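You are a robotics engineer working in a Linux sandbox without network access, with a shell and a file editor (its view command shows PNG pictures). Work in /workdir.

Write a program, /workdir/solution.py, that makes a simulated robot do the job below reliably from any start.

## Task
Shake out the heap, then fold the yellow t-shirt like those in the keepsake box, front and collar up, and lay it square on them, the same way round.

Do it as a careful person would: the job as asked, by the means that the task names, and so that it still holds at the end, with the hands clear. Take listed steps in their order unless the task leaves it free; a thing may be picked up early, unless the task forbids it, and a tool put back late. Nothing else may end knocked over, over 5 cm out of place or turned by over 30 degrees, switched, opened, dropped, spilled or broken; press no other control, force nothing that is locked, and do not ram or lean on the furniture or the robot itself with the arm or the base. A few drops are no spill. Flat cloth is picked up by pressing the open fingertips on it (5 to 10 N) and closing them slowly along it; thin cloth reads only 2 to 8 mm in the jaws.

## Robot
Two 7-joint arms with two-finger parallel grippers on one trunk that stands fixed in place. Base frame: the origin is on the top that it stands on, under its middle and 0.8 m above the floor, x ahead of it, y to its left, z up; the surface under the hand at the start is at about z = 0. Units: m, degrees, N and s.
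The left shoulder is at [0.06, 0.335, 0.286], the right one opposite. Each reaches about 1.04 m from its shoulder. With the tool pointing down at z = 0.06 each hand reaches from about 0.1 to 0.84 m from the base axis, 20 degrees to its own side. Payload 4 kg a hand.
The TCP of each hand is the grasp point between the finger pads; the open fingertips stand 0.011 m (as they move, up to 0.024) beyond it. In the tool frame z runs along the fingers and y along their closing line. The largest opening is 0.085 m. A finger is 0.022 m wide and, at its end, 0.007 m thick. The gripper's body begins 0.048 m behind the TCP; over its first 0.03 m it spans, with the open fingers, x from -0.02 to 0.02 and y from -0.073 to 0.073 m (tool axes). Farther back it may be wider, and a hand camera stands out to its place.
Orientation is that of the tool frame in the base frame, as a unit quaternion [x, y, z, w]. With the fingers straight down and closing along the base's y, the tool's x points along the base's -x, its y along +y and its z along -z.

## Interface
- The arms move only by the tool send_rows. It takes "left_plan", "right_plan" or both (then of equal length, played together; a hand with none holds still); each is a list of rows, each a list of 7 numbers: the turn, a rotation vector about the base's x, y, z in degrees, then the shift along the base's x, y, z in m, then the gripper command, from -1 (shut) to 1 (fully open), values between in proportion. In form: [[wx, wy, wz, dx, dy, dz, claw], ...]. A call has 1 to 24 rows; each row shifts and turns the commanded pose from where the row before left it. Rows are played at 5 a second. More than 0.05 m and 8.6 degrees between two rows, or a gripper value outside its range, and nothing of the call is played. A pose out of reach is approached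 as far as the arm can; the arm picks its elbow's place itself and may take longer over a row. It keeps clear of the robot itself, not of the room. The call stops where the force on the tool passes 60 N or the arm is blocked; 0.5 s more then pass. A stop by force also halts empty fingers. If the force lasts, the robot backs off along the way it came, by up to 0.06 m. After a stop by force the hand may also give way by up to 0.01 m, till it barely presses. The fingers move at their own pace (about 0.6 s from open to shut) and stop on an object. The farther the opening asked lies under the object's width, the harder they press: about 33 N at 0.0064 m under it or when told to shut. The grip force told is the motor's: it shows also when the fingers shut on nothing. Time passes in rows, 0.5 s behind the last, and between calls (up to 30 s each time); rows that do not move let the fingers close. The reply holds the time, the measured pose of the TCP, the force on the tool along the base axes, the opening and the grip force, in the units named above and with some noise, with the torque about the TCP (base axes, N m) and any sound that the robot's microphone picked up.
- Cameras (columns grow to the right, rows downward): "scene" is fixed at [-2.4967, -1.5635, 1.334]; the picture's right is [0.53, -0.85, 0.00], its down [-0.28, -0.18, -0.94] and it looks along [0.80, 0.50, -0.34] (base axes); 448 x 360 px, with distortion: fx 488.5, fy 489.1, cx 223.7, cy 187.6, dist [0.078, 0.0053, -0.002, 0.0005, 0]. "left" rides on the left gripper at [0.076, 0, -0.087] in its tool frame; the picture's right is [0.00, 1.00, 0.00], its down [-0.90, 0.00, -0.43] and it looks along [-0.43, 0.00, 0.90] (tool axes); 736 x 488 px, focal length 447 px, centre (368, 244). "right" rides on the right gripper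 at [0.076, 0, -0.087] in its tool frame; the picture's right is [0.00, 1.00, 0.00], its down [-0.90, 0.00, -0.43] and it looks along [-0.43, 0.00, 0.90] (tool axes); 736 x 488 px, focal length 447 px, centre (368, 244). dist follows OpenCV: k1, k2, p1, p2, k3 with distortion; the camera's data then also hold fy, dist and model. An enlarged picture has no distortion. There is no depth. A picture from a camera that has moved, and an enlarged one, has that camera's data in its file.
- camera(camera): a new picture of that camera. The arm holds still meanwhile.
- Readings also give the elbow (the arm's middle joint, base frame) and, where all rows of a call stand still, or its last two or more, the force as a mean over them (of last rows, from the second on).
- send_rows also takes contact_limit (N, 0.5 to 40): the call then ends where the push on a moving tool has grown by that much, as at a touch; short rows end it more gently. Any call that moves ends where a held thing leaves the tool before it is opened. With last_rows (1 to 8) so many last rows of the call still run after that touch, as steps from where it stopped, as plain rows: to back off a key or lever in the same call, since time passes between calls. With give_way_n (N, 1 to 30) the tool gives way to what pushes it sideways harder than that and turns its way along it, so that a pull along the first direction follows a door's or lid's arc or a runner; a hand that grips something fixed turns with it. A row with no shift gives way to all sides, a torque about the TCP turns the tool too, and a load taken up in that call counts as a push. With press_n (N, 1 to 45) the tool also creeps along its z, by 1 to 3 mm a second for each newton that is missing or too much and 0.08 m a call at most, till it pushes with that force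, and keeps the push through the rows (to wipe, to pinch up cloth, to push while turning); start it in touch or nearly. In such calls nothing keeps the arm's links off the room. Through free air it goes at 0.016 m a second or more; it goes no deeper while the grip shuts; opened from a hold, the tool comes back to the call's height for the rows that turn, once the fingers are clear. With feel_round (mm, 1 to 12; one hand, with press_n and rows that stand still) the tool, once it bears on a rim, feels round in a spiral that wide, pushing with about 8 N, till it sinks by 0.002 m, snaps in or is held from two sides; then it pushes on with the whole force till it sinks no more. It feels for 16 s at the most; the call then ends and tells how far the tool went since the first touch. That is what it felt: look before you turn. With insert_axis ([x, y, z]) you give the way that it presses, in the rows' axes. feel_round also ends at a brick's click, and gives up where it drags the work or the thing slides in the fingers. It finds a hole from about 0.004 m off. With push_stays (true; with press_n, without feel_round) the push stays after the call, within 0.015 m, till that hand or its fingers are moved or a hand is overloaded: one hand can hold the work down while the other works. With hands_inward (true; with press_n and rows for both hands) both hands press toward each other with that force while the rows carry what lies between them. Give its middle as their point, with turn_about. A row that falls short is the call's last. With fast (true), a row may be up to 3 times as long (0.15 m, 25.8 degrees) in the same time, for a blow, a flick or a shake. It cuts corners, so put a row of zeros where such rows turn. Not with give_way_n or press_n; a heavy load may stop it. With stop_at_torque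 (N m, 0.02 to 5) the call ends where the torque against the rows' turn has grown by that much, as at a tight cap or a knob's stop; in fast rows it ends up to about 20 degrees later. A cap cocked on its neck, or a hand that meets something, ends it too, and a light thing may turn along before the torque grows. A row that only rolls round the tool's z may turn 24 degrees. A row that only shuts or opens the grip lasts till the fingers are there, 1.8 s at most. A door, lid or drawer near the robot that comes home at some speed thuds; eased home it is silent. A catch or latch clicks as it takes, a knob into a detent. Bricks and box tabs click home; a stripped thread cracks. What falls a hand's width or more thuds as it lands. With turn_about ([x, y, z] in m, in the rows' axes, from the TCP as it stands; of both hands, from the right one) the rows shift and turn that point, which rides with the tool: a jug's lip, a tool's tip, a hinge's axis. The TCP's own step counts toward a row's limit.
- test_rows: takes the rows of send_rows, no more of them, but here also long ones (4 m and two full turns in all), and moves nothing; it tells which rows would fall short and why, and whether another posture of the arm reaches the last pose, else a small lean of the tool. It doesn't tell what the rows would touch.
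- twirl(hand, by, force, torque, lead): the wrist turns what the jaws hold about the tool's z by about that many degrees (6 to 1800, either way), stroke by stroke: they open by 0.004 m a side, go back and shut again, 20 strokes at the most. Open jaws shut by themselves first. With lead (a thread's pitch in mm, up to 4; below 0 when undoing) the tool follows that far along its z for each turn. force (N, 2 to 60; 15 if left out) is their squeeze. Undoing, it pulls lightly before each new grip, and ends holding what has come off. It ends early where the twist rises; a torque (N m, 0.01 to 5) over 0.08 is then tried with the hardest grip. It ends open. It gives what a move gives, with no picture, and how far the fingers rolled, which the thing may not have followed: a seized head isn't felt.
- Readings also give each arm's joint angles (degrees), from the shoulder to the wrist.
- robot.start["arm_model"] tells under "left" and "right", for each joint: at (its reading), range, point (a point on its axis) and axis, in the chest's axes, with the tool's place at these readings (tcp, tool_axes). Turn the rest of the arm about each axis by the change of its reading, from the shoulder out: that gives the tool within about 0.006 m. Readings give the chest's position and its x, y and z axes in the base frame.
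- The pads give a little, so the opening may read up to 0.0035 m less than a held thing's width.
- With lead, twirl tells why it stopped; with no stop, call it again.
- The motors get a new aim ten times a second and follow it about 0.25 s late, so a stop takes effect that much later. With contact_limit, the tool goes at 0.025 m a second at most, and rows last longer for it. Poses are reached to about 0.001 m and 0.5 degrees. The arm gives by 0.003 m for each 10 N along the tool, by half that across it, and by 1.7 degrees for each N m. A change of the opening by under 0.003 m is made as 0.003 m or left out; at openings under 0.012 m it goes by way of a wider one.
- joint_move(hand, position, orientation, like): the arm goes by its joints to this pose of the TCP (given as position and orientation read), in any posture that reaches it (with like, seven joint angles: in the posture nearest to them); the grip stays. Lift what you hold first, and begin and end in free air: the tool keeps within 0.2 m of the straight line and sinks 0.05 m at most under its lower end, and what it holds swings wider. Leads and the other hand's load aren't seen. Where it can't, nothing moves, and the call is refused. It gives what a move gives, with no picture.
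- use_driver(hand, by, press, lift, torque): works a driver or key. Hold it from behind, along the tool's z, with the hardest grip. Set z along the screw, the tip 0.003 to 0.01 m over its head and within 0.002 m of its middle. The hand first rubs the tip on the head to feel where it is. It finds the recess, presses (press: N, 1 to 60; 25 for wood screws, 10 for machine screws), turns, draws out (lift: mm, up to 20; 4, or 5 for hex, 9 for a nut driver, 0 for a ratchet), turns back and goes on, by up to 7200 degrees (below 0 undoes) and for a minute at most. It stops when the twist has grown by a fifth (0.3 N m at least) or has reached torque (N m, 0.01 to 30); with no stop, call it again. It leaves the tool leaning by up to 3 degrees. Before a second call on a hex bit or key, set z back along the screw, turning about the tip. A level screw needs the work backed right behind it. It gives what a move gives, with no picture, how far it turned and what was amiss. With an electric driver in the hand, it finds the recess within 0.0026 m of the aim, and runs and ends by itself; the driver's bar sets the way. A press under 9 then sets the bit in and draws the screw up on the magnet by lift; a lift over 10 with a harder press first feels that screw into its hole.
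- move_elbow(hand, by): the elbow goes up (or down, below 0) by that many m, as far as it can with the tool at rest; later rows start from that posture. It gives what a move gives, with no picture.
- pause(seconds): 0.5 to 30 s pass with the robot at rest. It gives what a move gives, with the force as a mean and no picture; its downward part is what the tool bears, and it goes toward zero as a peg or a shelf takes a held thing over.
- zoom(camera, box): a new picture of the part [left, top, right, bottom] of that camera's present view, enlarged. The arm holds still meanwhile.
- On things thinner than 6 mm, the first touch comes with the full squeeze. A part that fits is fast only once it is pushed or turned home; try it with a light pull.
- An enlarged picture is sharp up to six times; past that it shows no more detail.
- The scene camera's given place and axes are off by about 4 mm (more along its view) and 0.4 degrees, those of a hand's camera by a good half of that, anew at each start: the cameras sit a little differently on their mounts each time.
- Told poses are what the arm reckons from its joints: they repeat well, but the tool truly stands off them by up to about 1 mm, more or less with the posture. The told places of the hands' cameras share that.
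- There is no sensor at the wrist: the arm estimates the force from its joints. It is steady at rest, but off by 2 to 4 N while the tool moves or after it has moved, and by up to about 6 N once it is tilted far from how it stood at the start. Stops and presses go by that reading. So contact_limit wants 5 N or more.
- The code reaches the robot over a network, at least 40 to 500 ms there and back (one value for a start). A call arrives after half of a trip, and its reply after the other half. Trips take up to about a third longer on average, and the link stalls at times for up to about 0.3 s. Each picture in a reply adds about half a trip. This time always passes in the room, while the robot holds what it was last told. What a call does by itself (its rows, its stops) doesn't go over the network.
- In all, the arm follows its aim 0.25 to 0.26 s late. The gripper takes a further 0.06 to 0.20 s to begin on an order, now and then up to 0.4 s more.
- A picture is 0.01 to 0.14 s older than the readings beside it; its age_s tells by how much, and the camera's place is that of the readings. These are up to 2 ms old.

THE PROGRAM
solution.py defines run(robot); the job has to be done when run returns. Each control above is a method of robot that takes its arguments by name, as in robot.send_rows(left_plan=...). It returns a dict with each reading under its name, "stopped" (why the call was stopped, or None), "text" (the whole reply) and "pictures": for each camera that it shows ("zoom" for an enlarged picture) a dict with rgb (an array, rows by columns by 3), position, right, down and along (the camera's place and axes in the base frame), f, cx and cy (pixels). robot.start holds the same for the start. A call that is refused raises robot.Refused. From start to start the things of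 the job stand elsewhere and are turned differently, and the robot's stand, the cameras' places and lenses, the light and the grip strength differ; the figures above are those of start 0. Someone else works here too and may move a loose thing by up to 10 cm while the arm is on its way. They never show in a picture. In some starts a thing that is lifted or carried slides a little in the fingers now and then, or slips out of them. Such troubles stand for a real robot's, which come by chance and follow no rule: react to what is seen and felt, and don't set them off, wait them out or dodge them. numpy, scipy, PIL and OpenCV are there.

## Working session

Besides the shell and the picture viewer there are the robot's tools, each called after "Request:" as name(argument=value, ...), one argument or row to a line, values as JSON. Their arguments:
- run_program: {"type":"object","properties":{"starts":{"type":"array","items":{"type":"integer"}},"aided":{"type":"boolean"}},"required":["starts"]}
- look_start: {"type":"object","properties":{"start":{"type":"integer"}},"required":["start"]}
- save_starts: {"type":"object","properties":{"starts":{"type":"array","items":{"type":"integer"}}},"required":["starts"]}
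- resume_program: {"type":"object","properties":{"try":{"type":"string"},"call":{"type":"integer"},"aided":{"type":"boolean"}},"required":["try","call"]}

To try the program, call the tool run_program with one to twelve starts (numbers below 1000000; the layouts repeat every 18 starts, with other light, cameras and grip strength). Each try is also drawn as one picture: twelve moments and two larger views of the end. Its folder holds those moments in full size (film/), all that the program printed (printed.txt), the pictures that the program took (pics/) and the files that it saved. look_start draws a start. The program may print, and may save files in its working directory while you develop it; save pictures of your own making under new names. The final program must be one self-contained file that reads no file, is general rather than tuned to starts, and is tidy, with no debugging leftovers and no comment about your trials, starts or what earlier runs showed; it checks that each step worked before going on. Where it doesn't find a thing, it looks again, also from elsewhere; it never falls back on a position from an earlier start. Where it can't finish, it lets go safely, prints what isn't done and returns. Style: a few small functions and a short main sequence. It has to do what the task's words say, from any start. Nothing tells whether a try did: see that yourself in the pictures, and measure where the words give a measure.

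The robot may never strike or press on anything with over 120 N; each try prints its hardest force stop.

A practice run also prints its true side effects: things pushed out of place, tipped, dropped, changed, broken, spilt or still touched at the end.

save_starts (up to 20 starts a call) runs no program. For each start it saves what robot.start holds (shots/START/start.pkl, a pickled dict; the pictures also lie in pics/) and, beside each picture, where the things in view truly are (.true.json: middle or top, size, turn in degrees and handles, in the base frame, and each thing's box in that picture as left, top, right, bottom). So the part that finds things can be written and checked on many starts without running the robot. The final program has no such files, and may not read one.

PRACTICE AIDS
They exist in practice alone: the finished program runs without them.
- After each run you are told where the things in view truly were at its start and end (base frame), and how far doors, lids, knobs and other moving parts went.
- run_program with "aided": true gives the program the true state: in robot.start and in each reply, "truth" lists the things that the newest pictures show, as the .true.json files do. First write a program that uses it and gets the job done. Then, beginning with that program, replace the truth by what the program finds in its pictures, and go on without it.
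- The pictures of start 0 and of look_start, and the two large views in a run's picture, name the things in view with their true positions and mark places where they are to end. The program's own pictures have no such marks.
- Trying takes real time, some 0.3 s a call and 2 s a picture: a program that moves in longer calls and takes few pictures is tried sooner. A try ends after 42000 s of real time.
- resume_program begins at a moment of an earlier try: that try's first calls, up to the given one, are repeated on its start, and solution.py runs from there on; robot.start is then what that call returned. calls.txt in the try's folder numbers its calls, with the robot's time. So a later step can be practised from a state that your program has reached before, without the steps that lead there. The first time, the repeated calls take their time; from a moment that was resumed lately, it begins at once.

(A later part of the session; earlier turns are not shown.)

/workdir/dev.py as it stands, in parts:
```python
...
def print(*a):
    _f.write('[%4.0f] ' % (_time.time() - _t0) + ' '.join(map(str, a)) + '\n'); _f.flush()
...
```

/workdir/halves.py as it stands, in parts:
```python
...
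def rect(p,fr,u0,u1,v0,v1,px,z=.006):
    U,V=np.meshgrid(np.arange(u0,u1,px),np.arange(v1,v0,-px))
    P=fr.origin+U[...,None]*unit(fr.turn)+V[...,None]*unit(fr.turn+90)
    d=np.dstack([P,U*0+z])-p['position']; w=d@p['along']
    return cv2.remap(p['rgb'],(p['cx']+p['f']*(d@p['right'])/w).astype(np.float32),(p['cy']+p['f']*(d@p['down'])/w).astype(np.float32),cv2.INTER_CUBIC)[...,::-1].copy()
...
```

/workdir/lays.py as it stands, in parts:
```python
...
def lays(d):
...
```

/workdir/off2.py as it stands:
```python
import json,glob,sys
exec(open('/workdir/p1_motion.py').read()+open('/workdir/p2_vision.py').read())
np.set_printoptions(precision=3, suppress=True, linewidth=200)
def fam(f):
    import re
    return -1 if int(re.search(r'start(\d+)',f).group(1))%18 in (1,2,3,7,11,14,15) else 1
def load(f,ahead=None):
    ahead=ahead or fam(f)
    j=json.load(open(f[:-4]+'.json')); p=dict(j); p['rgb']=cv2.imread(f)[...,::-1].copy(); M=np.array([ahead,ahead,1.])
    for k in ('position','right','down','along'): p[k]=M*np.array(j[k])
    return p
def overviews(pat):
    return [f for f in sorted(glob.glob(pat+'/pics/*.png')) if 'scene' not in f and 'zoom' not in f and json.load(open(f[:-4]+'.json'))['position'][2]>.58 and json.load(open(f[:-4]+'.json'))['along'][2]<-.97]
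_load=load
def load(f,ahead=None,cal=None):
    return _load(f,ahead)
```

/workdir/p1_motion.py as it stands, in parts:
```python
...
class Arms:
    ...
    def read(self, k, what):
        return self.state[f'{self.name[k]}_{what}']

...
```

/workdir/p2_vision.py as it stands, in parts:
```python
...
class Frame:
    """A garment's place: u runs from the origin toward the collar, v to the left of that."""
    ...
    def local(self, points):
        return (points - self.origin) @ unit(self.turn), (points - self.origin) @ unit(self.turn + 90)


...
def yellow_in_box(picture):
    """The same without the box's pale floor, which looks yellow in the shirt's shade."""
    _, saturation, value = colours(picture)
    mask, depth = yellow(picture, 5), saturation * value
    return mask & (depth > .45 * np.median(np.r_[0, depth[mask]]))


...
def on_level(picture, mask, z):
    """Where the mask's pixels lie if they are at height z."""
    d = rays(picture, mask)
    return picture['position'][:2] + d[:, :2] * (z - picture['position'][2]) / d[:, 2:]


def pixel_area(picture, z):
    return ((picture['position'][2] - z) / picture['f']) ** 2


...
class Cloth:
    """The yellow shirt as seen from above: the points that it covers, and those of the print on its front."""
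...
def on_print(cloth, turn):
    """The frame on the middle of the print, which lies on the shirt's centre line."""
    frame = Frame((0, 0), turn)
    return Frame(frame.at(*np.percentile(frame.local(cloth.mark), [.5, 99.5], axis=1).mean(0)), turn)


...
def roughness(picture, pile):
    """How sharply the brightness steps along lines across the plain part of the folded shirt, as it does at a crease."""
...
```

View /workdir/my/b.png

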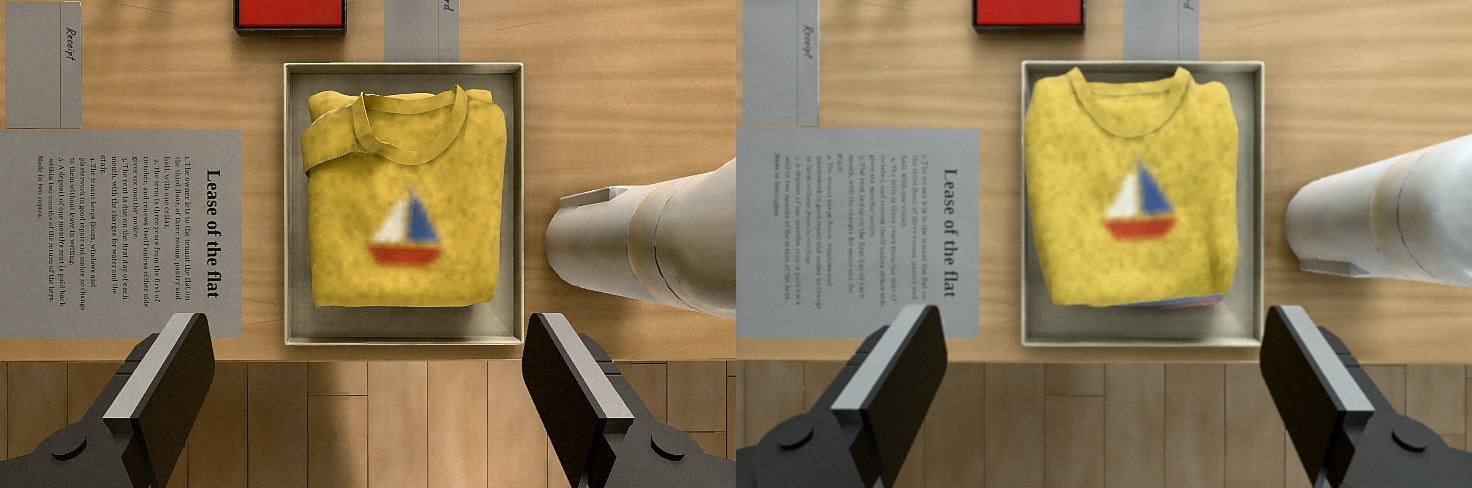

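View /workdir/runs/038_start307/film.png

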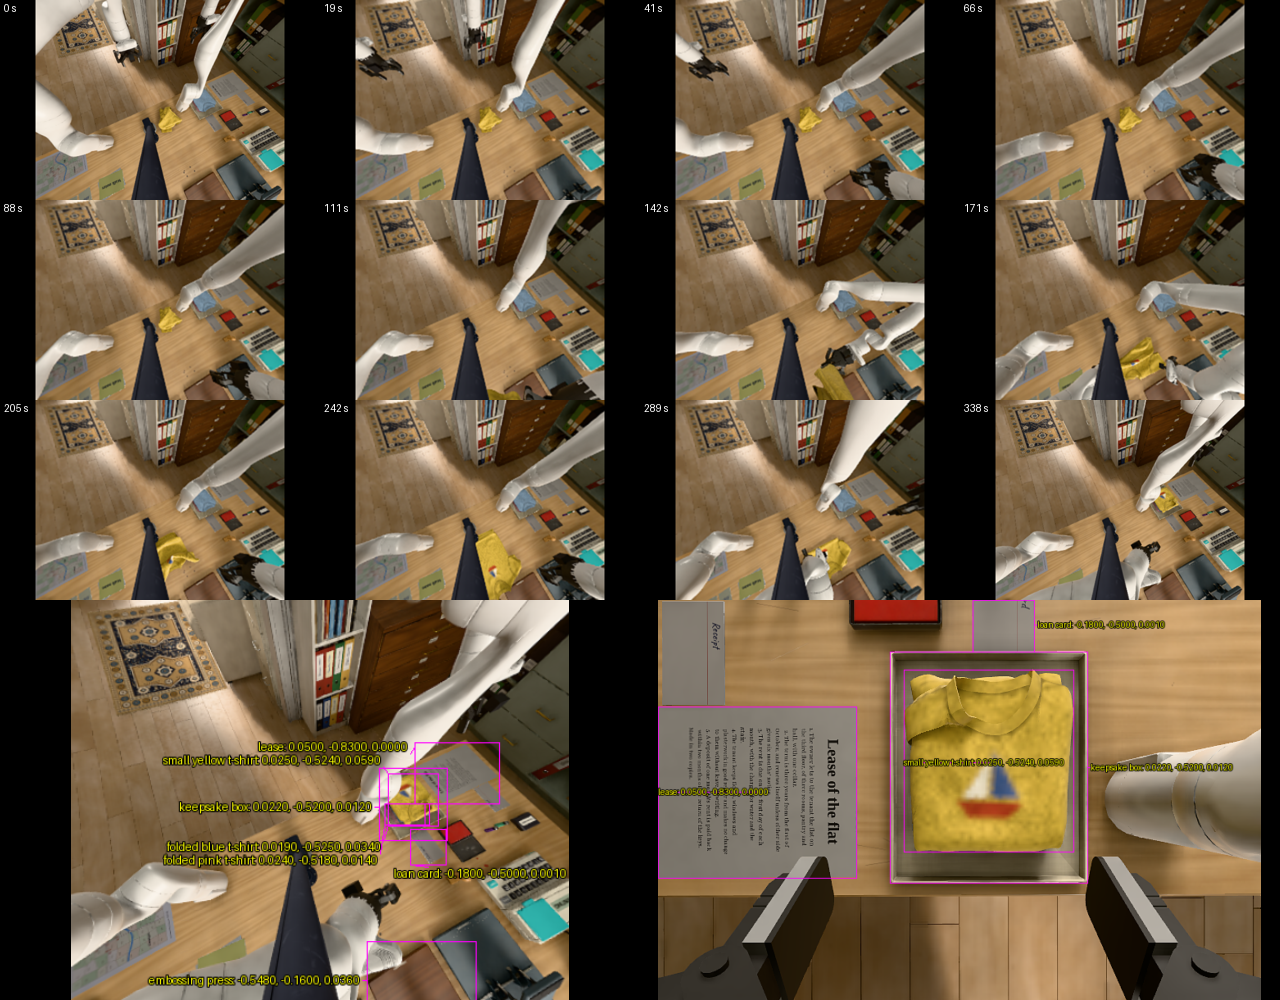

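```bash
cd /workdir && python3 - <<'E'
import cv2,numpy as np,glob
ims=[cv2.imread('runs/038_start307/pics/%s.png'%n) for n in ('076_left','095_left','111_left','132_left')]
cv2.imwrite('my/b.png',np.vstack([np.hstack(ims[:2]),np.hstack(ims[2:])]))
E
cat halves.py; cat pilev.py; cat crease.py; sed -n 290,326p solution.py
```

```text
# half-folded state before every lay, rectified in its own frame, with the pinch places
exec(open('lays.py').read().split("if __name__")[0])
num=lambda f:int(f.split('/')[-1].split('_')[0])
def rect(p,fr,u0,u1,v0,v1,px,z=.006):
    U,V=np.meshgrid(np.arange(u0,u1,px),np.arange(v1,v0,-px))
    P=fr.origin+U[...,None]*unit(fr.turn)+V[...,None]*unit(fr.turn+90)
    d=np.dstack([P,U*0+z])-p['position']; w=d@p['along']
    return cv2.remap(p['rgb'],(p['cx']+p['f']*(d@p['right'])/w).astype(np.float32),(p['cy']+p['f']*(d@p['down'])/w).astype(np.float32),cv2.INTER_CUBIC)[...,::-1].copy()
if __name__=='__main__':
    ims=[]; px=.0012
    for d in [x for a in sys.argv[1:] for x in sorted(glob.glob('runs/'+a))]:
        ov=sorted(overviews(d),key=num)
        for f,cal,pl in lays(d):
            o=[o for o in ov if num(o)<num(f)][-1]; p=load(o); h=Cloth(p,.006); hf=near_edge(h,0)
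            im=rect(p,hf,-.015,.225,-.23,.23,px)
            ac=hf.local(h.mark)[1]; line=(ac.min()+ac.max())/4-pl.width/2+(-.003 if '034' in d else .002)
            for e in extent(*hf.local(h.points),line)+[.021,-.023]:
                x,y=int((e+.015)/px),int((.23-line)/px); cv2.rectangle(im,(x-9,y-21),(x+9,y+21),(0,0,255))
            cv2.putText(im,d[5:].replace('_start',':')+' '+str(num(f)),(2,12),0,.42,(0,0,255)); ims.append(im)
    n=min(6,len(ims)); ims+=[ims[0]*0]*(-len(ims)%n)
    cv2.imwrite('my/a.png',np.vstack([np.hstack(ims[i:i+n]) for i in range(0,len(ims),n)]))
import sys
exec(open('off2.py').read())
def pile_view(f,origin,turn,top=.045,S=.3,px=.0008,cal=None):
    p=load(f,cal=cal); n=int(S/px); g=(np.arange(n)-n/2)*px
    U,V=np.meshgrid(g,-g); fr=Frame(origin,turn)
    P=fr.origin+U[...,None]*unit(turn)+V[...,None]*unit(turn+90)
    d=np.dstack([P,U*0+top+.012])-p['position']; w=d@p['along']
    im=cv2.remap(p['rgb'],(p['cx']+p['f']*(d@p['right'])/w).astype(np.float32),(p['cy']+p['f']*(d@p['down'])/w).astype(np.float32),cv2.INTER_CUBIC)[...,::-1].copy()
    for m,c in((0,(255,0,0)),(.015,(0,0,255))):
        a,b=int((.0995+m)/px),int((.09+m)/px); cv2.rectangle(im,(n//2-a,n//2-b),(n//2+a,n//2+b),c,1)
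    cv2.line(im,(n-40,n//2),(n,n//2),(255,0,0),1)
    c=Cloth(p,top+.012,yellow_in_box); lo,hi=np.percentile(fr.local(c.points),[.1,99.9],axis=1); mk=fr.local(c.mark)[1]
    txt='u%+.0f %+.0f v%+.0f %+.0f fill%.2f mk%+.0f'%(lo[0]*1e3+99.5,hi[0]*1e3-99.5,lo[1]*1e3+90,hi[1]*1e3-90,c.area/np.prod(hi-lo),(mk.min()+mk.max())*500 if len(mk) else 0)
    cv2.putText(im,txt,(3,n-6),0,.45,(0,0,200),1); cv2.putText(im,f[5:].replace('/pics/',' ')[:-4],(3,13),0,.45,(0,0,200),1); print(f,txt)
    return im
exec(open('pilev.py').read())
import re
def creases(picture, pile, vis=False):
    hue, saturation, value = colours(picture)
    whole = patches(yellow(picture))[0]
    px = pixel_area(picture, pile.top) ** .5
    disc = lambda r: cv2.getStructuringElement(cv2.MORPH_ELLIPSE, (2 * int(r / px) + 1,) * 2)
    plain = cv2.erode(whole.astype(np.uint8), disc(.012)) & ~cv2.dilate((whole & ~yellow(picture)).astype(np.uint8), disc(.006))
    u, v = pile.local(on_level(picture, plain, pile.top))
    plain[plain > 0] = (u < .01) | ((abs(v) > .065) & (u < .05))
    L = np.log(cv2.GaussianBlur(picture['rgb'][..., :2].astype(np.float32).mean(2), (0, 0), .7) + 5)
    best = 0
    for a in range(0, 180, 10):
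        y, x = np.mgrid[-20:21, -20:21] * px
        s, t = x * unit(a)[0] + y * unit(a)[1], y * unit(a)[0] - x * unit(a)[1]
        k = t * np.exp(-(t / .0014) ** 2 - (s / .012) ** 2); k /= abs(k).sum() / 2
        best = np.maximum(best, abs(cv2.filter2D(L, -1, k.astype(np.float32))))
    r = best * plain
    return r, [round(float(x), 3) for x in (np.median(best[plain > 0]), np.percentile(best[plain > 0], 99), r.max())]
ims=[]
for d in [x for a in sys.argv[1:] for x in sorted(glob.glob('runs/'+a))]:
    L=open(d+'/log.txt').read(); m=re.findall(r'measure_pile \[([^\]]*)\]',L)
    if not m or '>> fault' not in L: continue
    P=list(map(float,m[-1].split())); near='left' if fam(d)>0 else 'right'
    fs=sorted(glob.glob(d+'/pics/*_%s.png'%near)); cal=[f for f in fs if '/000_' not in f][0]
    p=load(fs[-1],cal=cal); pile=Frame(P[:2],P[2],P[3],P[4],P[5]); c=Cloth(p,P[5]+.012)
    if c.area<.01 or not c.front_up: continue
    r,st=creases(p,pile); mu,mv=pile.local(c.mark); u,v=pile.local(c.points)
    print(d[5:],st,'print %.1f'%(c.cell*len(c.mark)*1e4), 'from bottom %.0f len %.0f wid %.0f'%((np.percentile(mu,1)-extent(u,v,mv.mean())[0])*1e3,np.ptp(np.percentile(mu,[1,99]))*1e3,np.ptp(np.percentile(mv,[1,99]))*1e3))
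    ys,xs=np.nonzero(patches(yellow(p))[0]); cy,cx=int(ys.mean()),int(xs.mean())
    im=p['rgb'][...,::-1].copy(); im[r>.1]=(0,0,255); im[(r>.07)&(r<=.1)]=(255,0,255)
    im=np.pad(im,((150,150),(150,150),(0,0)))[cy+15:cy+285,cx+15:cx+285].copy(); cv2.putText(im,d[5:],(3,12),0,.45,(0,0,200),1); ims.append(im)
n=5; ims+=[ims[0]*0]*(-len(ims)%n)
cv2.imwrite('my/a.png',np.vstack([np.hstack(ims[i:i+n]) for i in range(0,len(ims),n)]))
    def __init__(self, picture, z, pick=yellow):
        hue, saturation, value = colours(picture)
        mask = pick(picture)
        whole = next((patch for patch in patches(mask) if mask[patch].mean() > .6), np.zeros_like(mask))
        coloured = (abs(hue - 48) > 28) & (saturation > .22) & (value > .25)
        self.points, self.mark = on_level(picture, whole, z), on_level(picture, whole & coloured, z)
        self.cell = pixel_area(picture, z)
        self.area = self.cell * len(self.points)
        self.front_up = self.cell * len(self.mark) > 4e-4


def extent(along, across, at, half=.004):
    """The least and greatest of 'along' among the points where 'across' is near 'at'."""
    cut = along[abs(across - at) < half]
    if not len(cut):
        raise Failed('the shirt does not have the expected shape')
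    return np.array([cut.min(), cut.max()])


def straight(x, y):
    """The angle and height of the long line that most of the points lie on."""
    i, j = np.triu_indices(len(x), len(x) * 2 // 3)
    rise = (y[j] - y[i]) / (x[j] - x[i])
    height = y[i] - rise * x[i]
    best = np.minimum(abs(y - height[:, None] - np.outer(rise, x)), .004).sum(1).argmin()
    return np.degrees(np.arctan(rise[best])), height[best]


def near_edge(cloth, turn):
    """The frame on the middle of the cloth's straight edge that faces away from about this direction."""
    frame = Frame(cloth.points.mean(0), turn)
    for _ in range(2):
        u, v = frame.local(cloth.points)
        low, high = extent(v, u, np.percentile(u, 1) + .04)
        places = np.linspace(low + .02, high - .02, 25)
        angle, edge = straight(places, np.array([extent(u, v, x)[0] for x in places]))
        frame = Frame(frame.at(edge, 0), frame.turn - angle)
```

View /workdir/my/b.png

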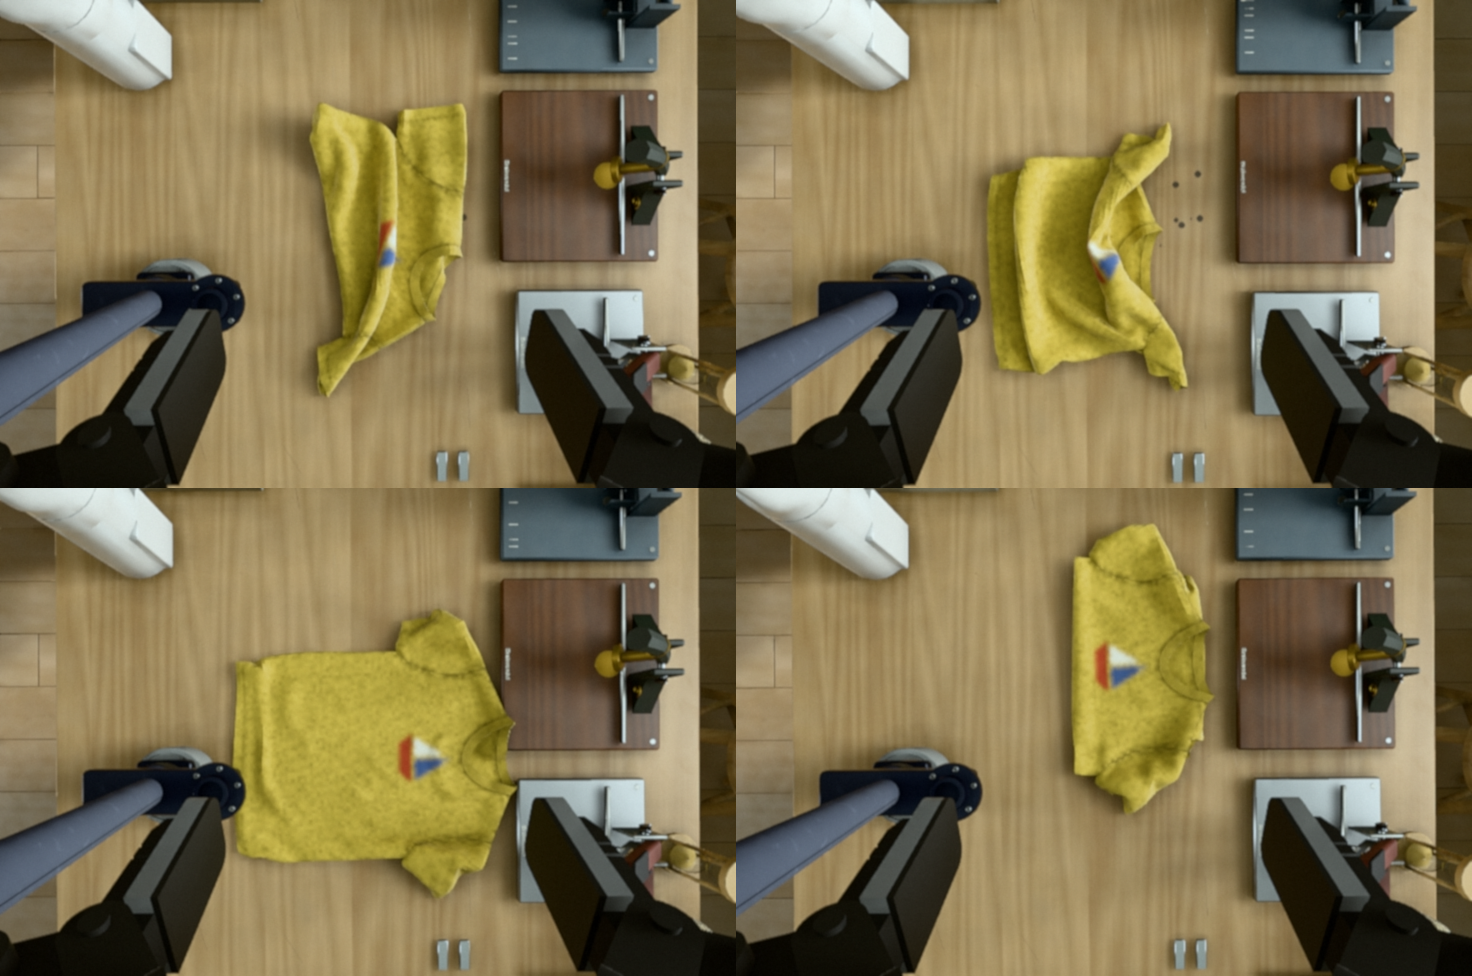

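```bash
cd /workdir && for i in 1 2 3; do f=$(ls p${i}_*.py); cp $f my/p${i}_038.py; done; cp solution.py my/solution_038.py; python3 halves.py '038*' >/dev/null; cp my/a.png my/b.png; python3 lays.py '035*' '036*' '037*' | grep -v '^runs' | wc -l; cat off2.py
```

```text
34
import json,glob,sys
exec(open('/workdir/p1_motion.py').read()+open('/workdir/p2_vision.py').read())
np.set_printoptions(precision=3, suppress=True, linewidth=200)
def fam(f):
    import re
    return -1 if int(re.search(r'start(\d+)',f).group(1))%18 in (1,2,3,7,11,14,15) else 1
def load(f,ahead=None):
    ahead=ahead or fam(f)
    j=json.load(open(f[:-4]+'.json')); p=dict(j); p['rgb']=cv2.imread(f)[...,::-1].copy(); M=np.array([ahead,ahead,1.])
    for k in ('position','right','down','along'): p[k]=M*np.array(j[k])
    return p
def overviews(pat):
    return [f for f in sorted(glob.glob(pat+'/pics/*.png')) if 'scene' not in f and 'zoom' not in f and json.load(open(f[:-4]+'.json'))['position'][2]>.58 and json.load(open(f[:-4]+'.json'))['along'][2]<-.97]
_load=load
def load(f,ahead=None,cal=None):
    return _load(f,ahead)
```

View /workdir/my/b.png

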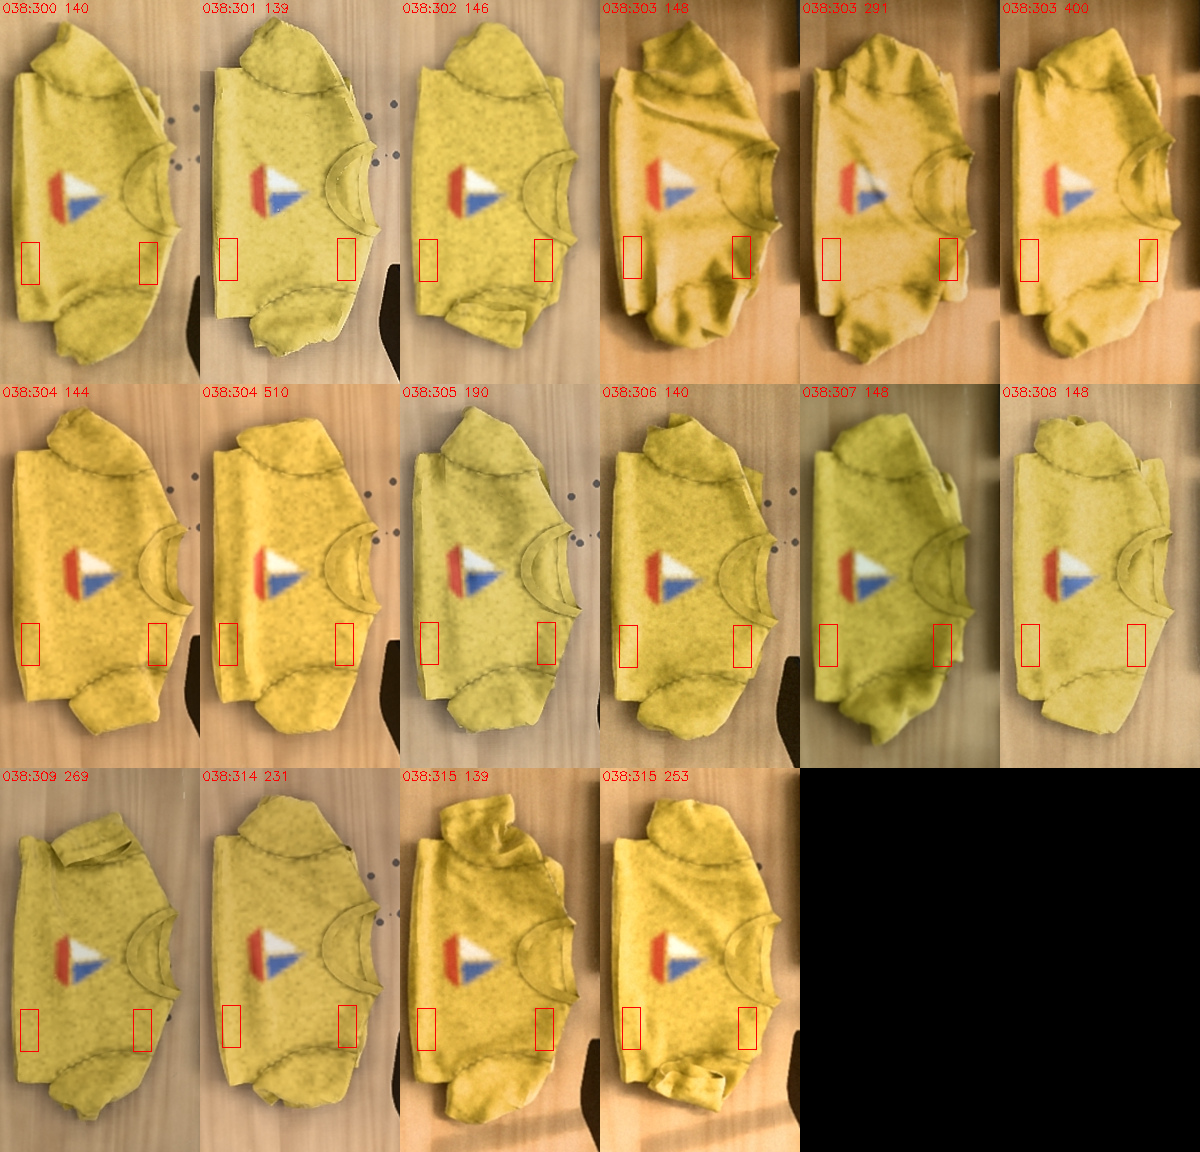

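```bash
cd /workdir && cat > laydb.py <<'E'
exec(open('lays.py').read().split("if __name__")[0])
import pickle
db=[]
for d in [x for a in ('033*','034*','035*','036*','037*','038*') for x in sorted(glob.glob('runs/'+a))]:
    try:
        for f,cal,pl in lays(d):
            p=load(f); c=Cloth(p,pl.top+.012,yellow_in_box)
            if c.front_up: db.append((f,pl.origin,pl.turn,pl.width,pl.length,pl.top))
    except Exception as e: print(d,e)
pickle.dump(db,open('my/laydb.pkl','wb')); print(len(db))
E
python3 laydb.py; cat > layshow.py <<'E'
exec(open('halves.py').read().split("if __name__=='__main__':\n    ims=[]; px")[0])
import pickle
db=pickle.load(open('my/laydb.pkl','rb'))
def get(i):
    f,*a=db[i]; return load(f),Frame(*a)
def tag(i): return '%d %s'%(i,db[i][0][5:].split('/')[0].replace('_start',':'))
def grid(ims,n,f='my/a.png'):
    ims=ims+[ims[0]*0]*(-len(ims)%n); cv2.imwrite(f,np.vstack([np.hstack(ims[i:i+n]) for i in range(0,len(ims),n)]))
if __name__=='__main__':
    a,b=int(sys.argv[1]),int(sys.argv[2]); ims=[]
    for i in range(a,min(b,len(db))):
        p,pl=get(i); im=rect(p,pl,-.12,.12,-.11,.11,.001,pl.top+.012)
        cv2.putText(im,tag(i)+' %.2f'%roughness(p,pl),(2,11),0,.42,(0,0,255)); ims.append(im)
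    grid(ims,6,sys.argv[3])
E
python3 layshow.py 0 30 my/a.png; python3 layshow.py 30 60 my/b.png
```

```text
78
```

View /workdir/my/a.png

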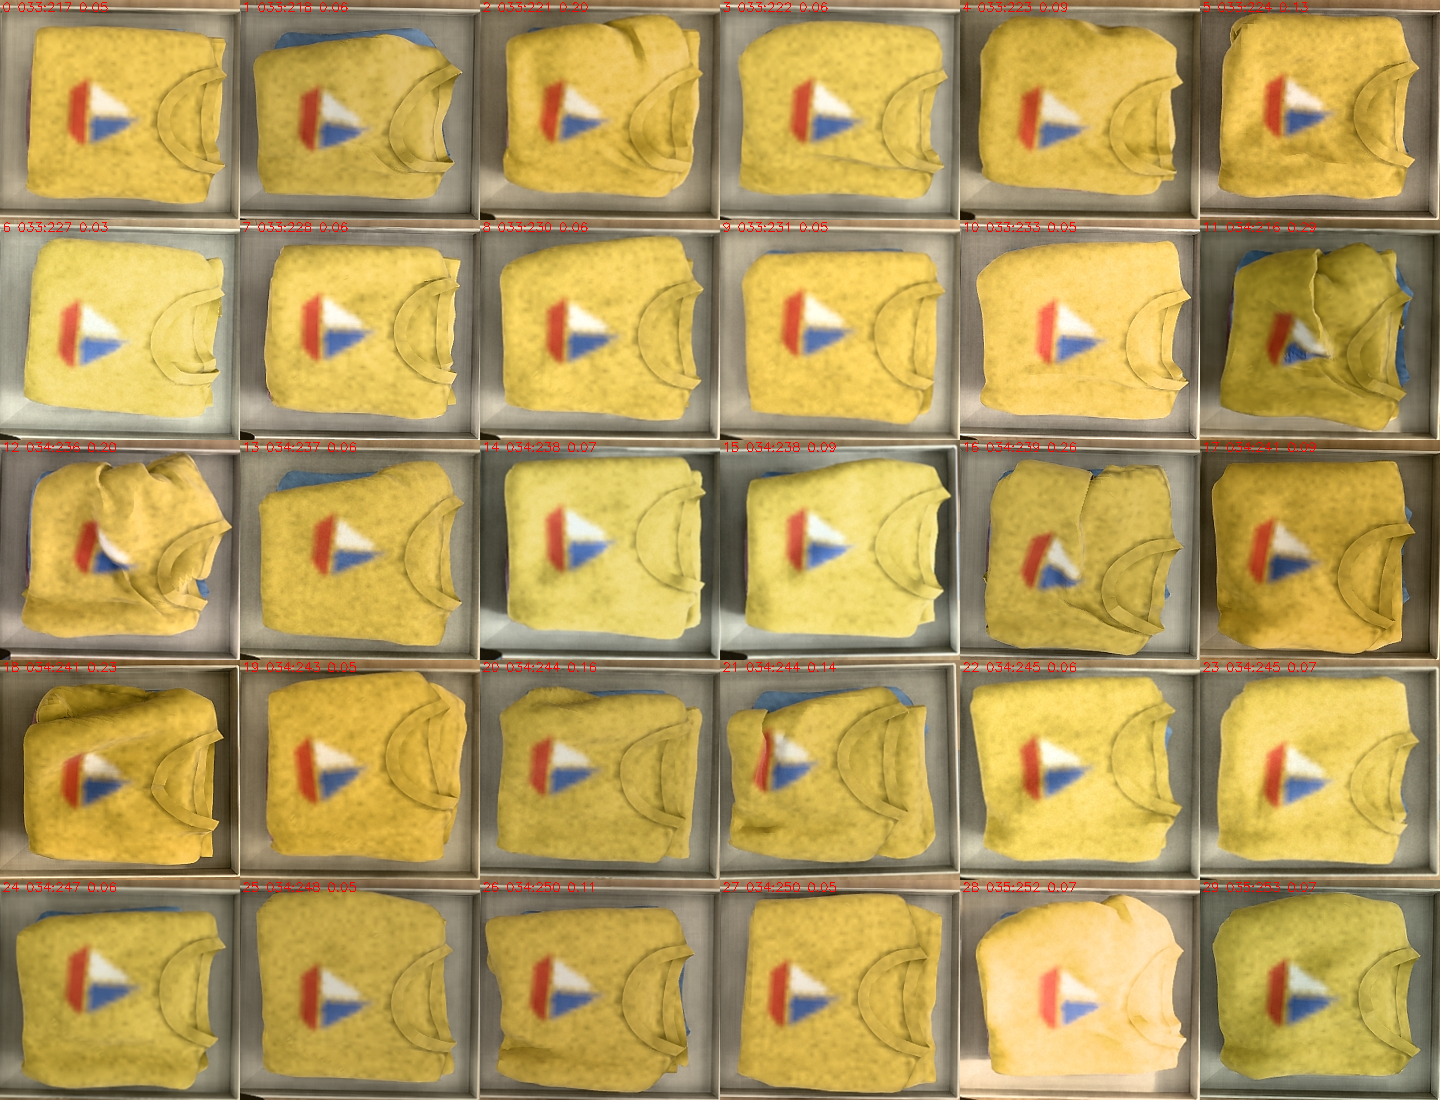

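View /workdir/my/b.png

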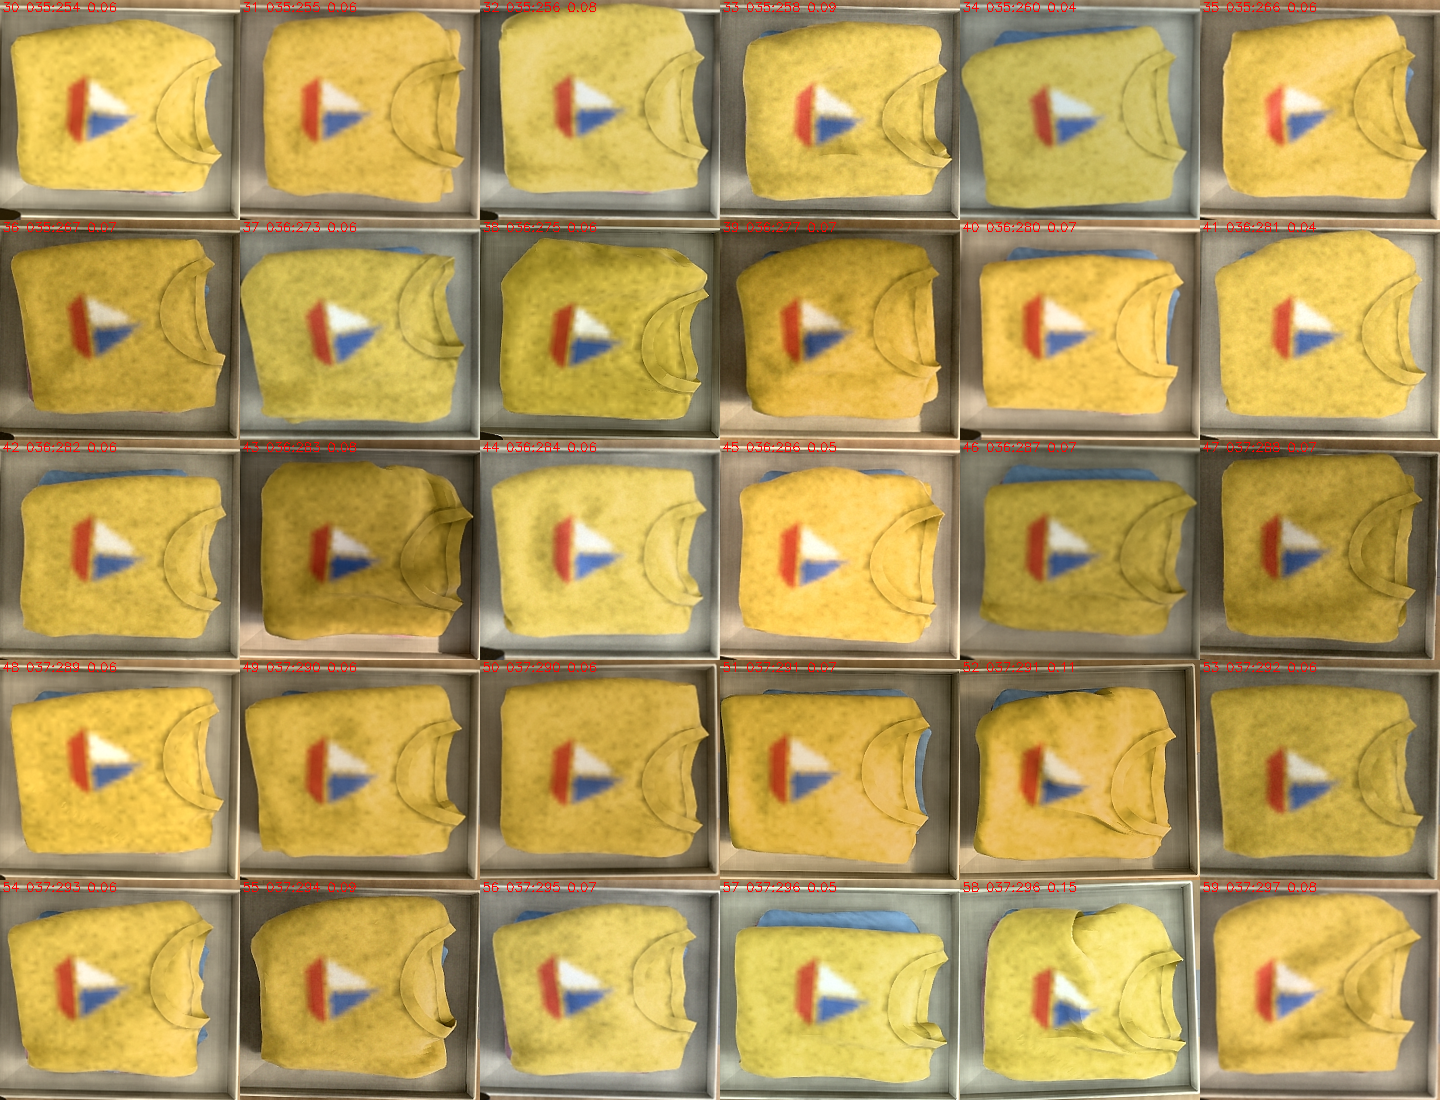

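```bash
cd /workdir && cat > rough2.py <<'E'
exec(open('layshow.py').read().split("if __name__=='__main__':\n    a,b")[0])
def rmap(picture,pile,ramp=0.,L=.012):
    size = pixel_area(picture, pile.top) ** .5
    plain = cv2.distanceTransform(yellow_in_box(picture).astype(np.uint8), cv2.DIST_L2, 3) * size > .011
    light, steps = np.log(picture['rgb'][..., :2].mean(2) + 5), []
    for turn in range(0, 180, 10):
        along, across = Frame((0, 0), turn).local(np.mgrid[-24:25, -24:25].T * size)
        kernel = across * np.exp(-(across / .0016) ** 2 - (along / L) ** 2)
        steps.append(abs(cv2.filter2D(light, -1, 2 * kernel / abs(kernel).sum())))
    return np.max(steps,axis=0),plain
def region(p,pl,plain):
    c=Cloth(p,pl.top+.012,yellow_in_box); fr=on_print(c,pl.turn)
    u,v=fr.local(on_level(p,plain,pl.top+.012))
    return u,v
if __name__=='__main__':
    ims=[]
    for i in eval(sys.argv[1]):
        p,pl=get(i); r,plain=rmap(p,pl); u,v=region(p,pl,plain)
        keep=(u<.09)&(np.hypot(u-.12,v)>.078)
        m=np.zeros_like(plain); m[plain]=keep
        q=dict(p); im=p['rgb'].copy(); im[~m]=im[~m]*.6; im[m&(r>.1)]=(255,0,255); im[m&(r>.14)]=(255,0,0); q['rgb']=im
        im=rect(q,pl,-.12,.12,-.11,.11,.001,pl.top+.012)
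        s='%.2f>%.3f'%(roughness(p,pl),np.percentile(r[m],99))
        print(tag(i),s,' '.join('%.3f'%np.percentile(r[m],k) for k in (98,99.5,100)))
        cv2.putText(im,tag(i)+' '+s,(2,11),0,.42,(0,0,255)); ims.append(im)
    grid(ims[-30:],6)
E
python3 rough2.py 'range(78)'
```

```text
0 033:217 0.05>0.046 0.042 0.051 0.057
1 033:218 0.06>0.070 0.062 0.081 0.164
2 033:221 0.20>0.192 0.142 0.218 0.334
3 033:222 0.06>0.101 0.073 0.120 0.158
4 033:223 0.09>0.085 0.076 0.097 0.151
5 033:224 0.13>0.125 0.100 0.147 0.287
6 033:227 0.03>0.033 0.029 0.036 0.052
7 033:228 0.06>0.057 0.053 0.060 0.081
8 033:230 0.06>0.056 0.050 0.060 0.073
9 033:231 0.05>0.043 0.037 0.053 0.069
10 033:233 0.05>0.049 0.043 0.055 0.083
11 034:216 0.29>0.265 0.180 0.333 0.486
12 034:236 0.20>0.203 0.164 0.242 0.348
13 034:237 0.06>0.058 0.050 0.068 0.098
14 034:238 0.07>0.064 0.057 0.068 0.077
15 034:238 0.09>0.084 0.068 0.097 0.113
16 034:239 0.26>0.257 0.184 0.318 0.439
17 034:241 0.09>0.090 0.080 0.122 0.203
18 034:241 0.23>0.212 0.184 0.242 0.330
19 034:243 0.05>0.054 0.050 0.057 0.076
20 034:244 0.16>0.158 0.138 0.172 0.199
21 034:244 0.14>0.143 0.123 0.159 0.186
22 034:245 0.06>0.059 0.052 0.064 0.102
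23 034:245 0.07>0.066 0.058 0.072 0.101
24 034:247 0.06>0.059 0.055 0.063 0.084
25 034:248 0.05>0.045 0.042 0.047 0.056
26 034:250 0.11>0.106 0.088 0.125 0.149
27 034:250 0.05>0.049 0.046 0.052 0.067
28 035:252 0.07>0.066 0.054 0.077 0.160
29 035:253 0.07>0.072 0.067 0.078 0.100
30 035:254 0.06>0.055 0.048 0.062 0.084
31 035:255 0.06>0.053 0.048 0.057 0.068
32 035:256 0.08>0.070 0.055 0.080 0.130
33 035:258 0.09>0.091 0.073 0.119 0.199
34 035:260 0.04>0.042 0.038 0.045 0.058
35 035:266 0.06>0.060 0.053 0.065 0.087
36 035:267 0.07>0.065 0.059 0.070 0.086
37 036:273 0.06>0.061 0.053 0.073 0.137
38 036:275 0.06>0.072 0.064 0.078 0.104
39 036:277 0.07>0.068 0.064 0.072 0.089
40 036:280 0.07>0.064 0.057 0.072 0.098
41 036:281 0.04>0.042 0.038 0.045 0.071
42 036:282 0.06>0.060 0.053 0.067 0.087
43 036:283 0.08>0.080 0.070 0.095 0.119
44 036:284 0.06>0.055 0.051 0.058 0.073
45 036:286 0.05>0.048 0.041 0.053 0.062
46 036:287 0.07>0.064 0.057 0.072 0.088
47 037:288 0.07>0.067 0.064 0.071 0.084
48 037:289 0.06>0.053 0.048 0.060 0.081
49 037:290 0.06>0.062 0.057 0.066 0.102
50 037:290 0.06>0.057 0.051 0.063 0.088
51 037:291 0.07>0.065 0.057 0.074 0.096
52 037:291 0.11>0.182 0.129 0.235 0.417
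53 037:292 0.06>0.057 0.053 0.061 0.078
54 037:293 0.06>0.056 0.053 0.060 0.076
55 037:294 0.09>0.082 0.074 0.088 0.112
56 037:295 0.07>0.065 0.060 0.070 0.081
57 037:296 0.05>0.048 0.044 0.051 0.065
58 037:296 0.15>0.149 0.120 0.169 0.380
59 037:297 0.08>0.088 0.073 0.113 0.153
60 037:298 0.07>0.068 0.063 0.073 0.088
61 037:299 0.06>0.057 0.053 0.060 0.077
62 038:300 0.07>0.074 0.068 0.081 0.099
63 038:301 0.07>0.063 0.057 0.068 0.093
64 038:302 0.04>0.042 0.039 0.045 0.063
65 038:303 0.11>0.155 0.121 0.215 0.343
66 038:303 0.17>0.135 0.097 0.190 0.279
67 038:303 0.09>0.086 0.073 0.096 0.159
68 038:304 0.13>0.114 0.088 0.143 0.224
69 038:304 0.10>0.092 0.078 0.108 0.149
70 038:305 0.06>0.060 0.056 0.062 0.072
71 038:306 0.07>0.064 0.061 0.068 0.077
72 038:307 0.10>0.189 0.141 0.261 0.645
73 038:308 0.06>0.061 0.053 0.067 0.079
74 038:309 0.04>0.044 0.041 0.047 0.054
75 038:314 0.05>0.054 0.046 0.074 0.146
76 038:315 0.11>0.106 0.097 0.116 0.129
77 038:315 0.08>0.071 0.065 0.077 0.106
```

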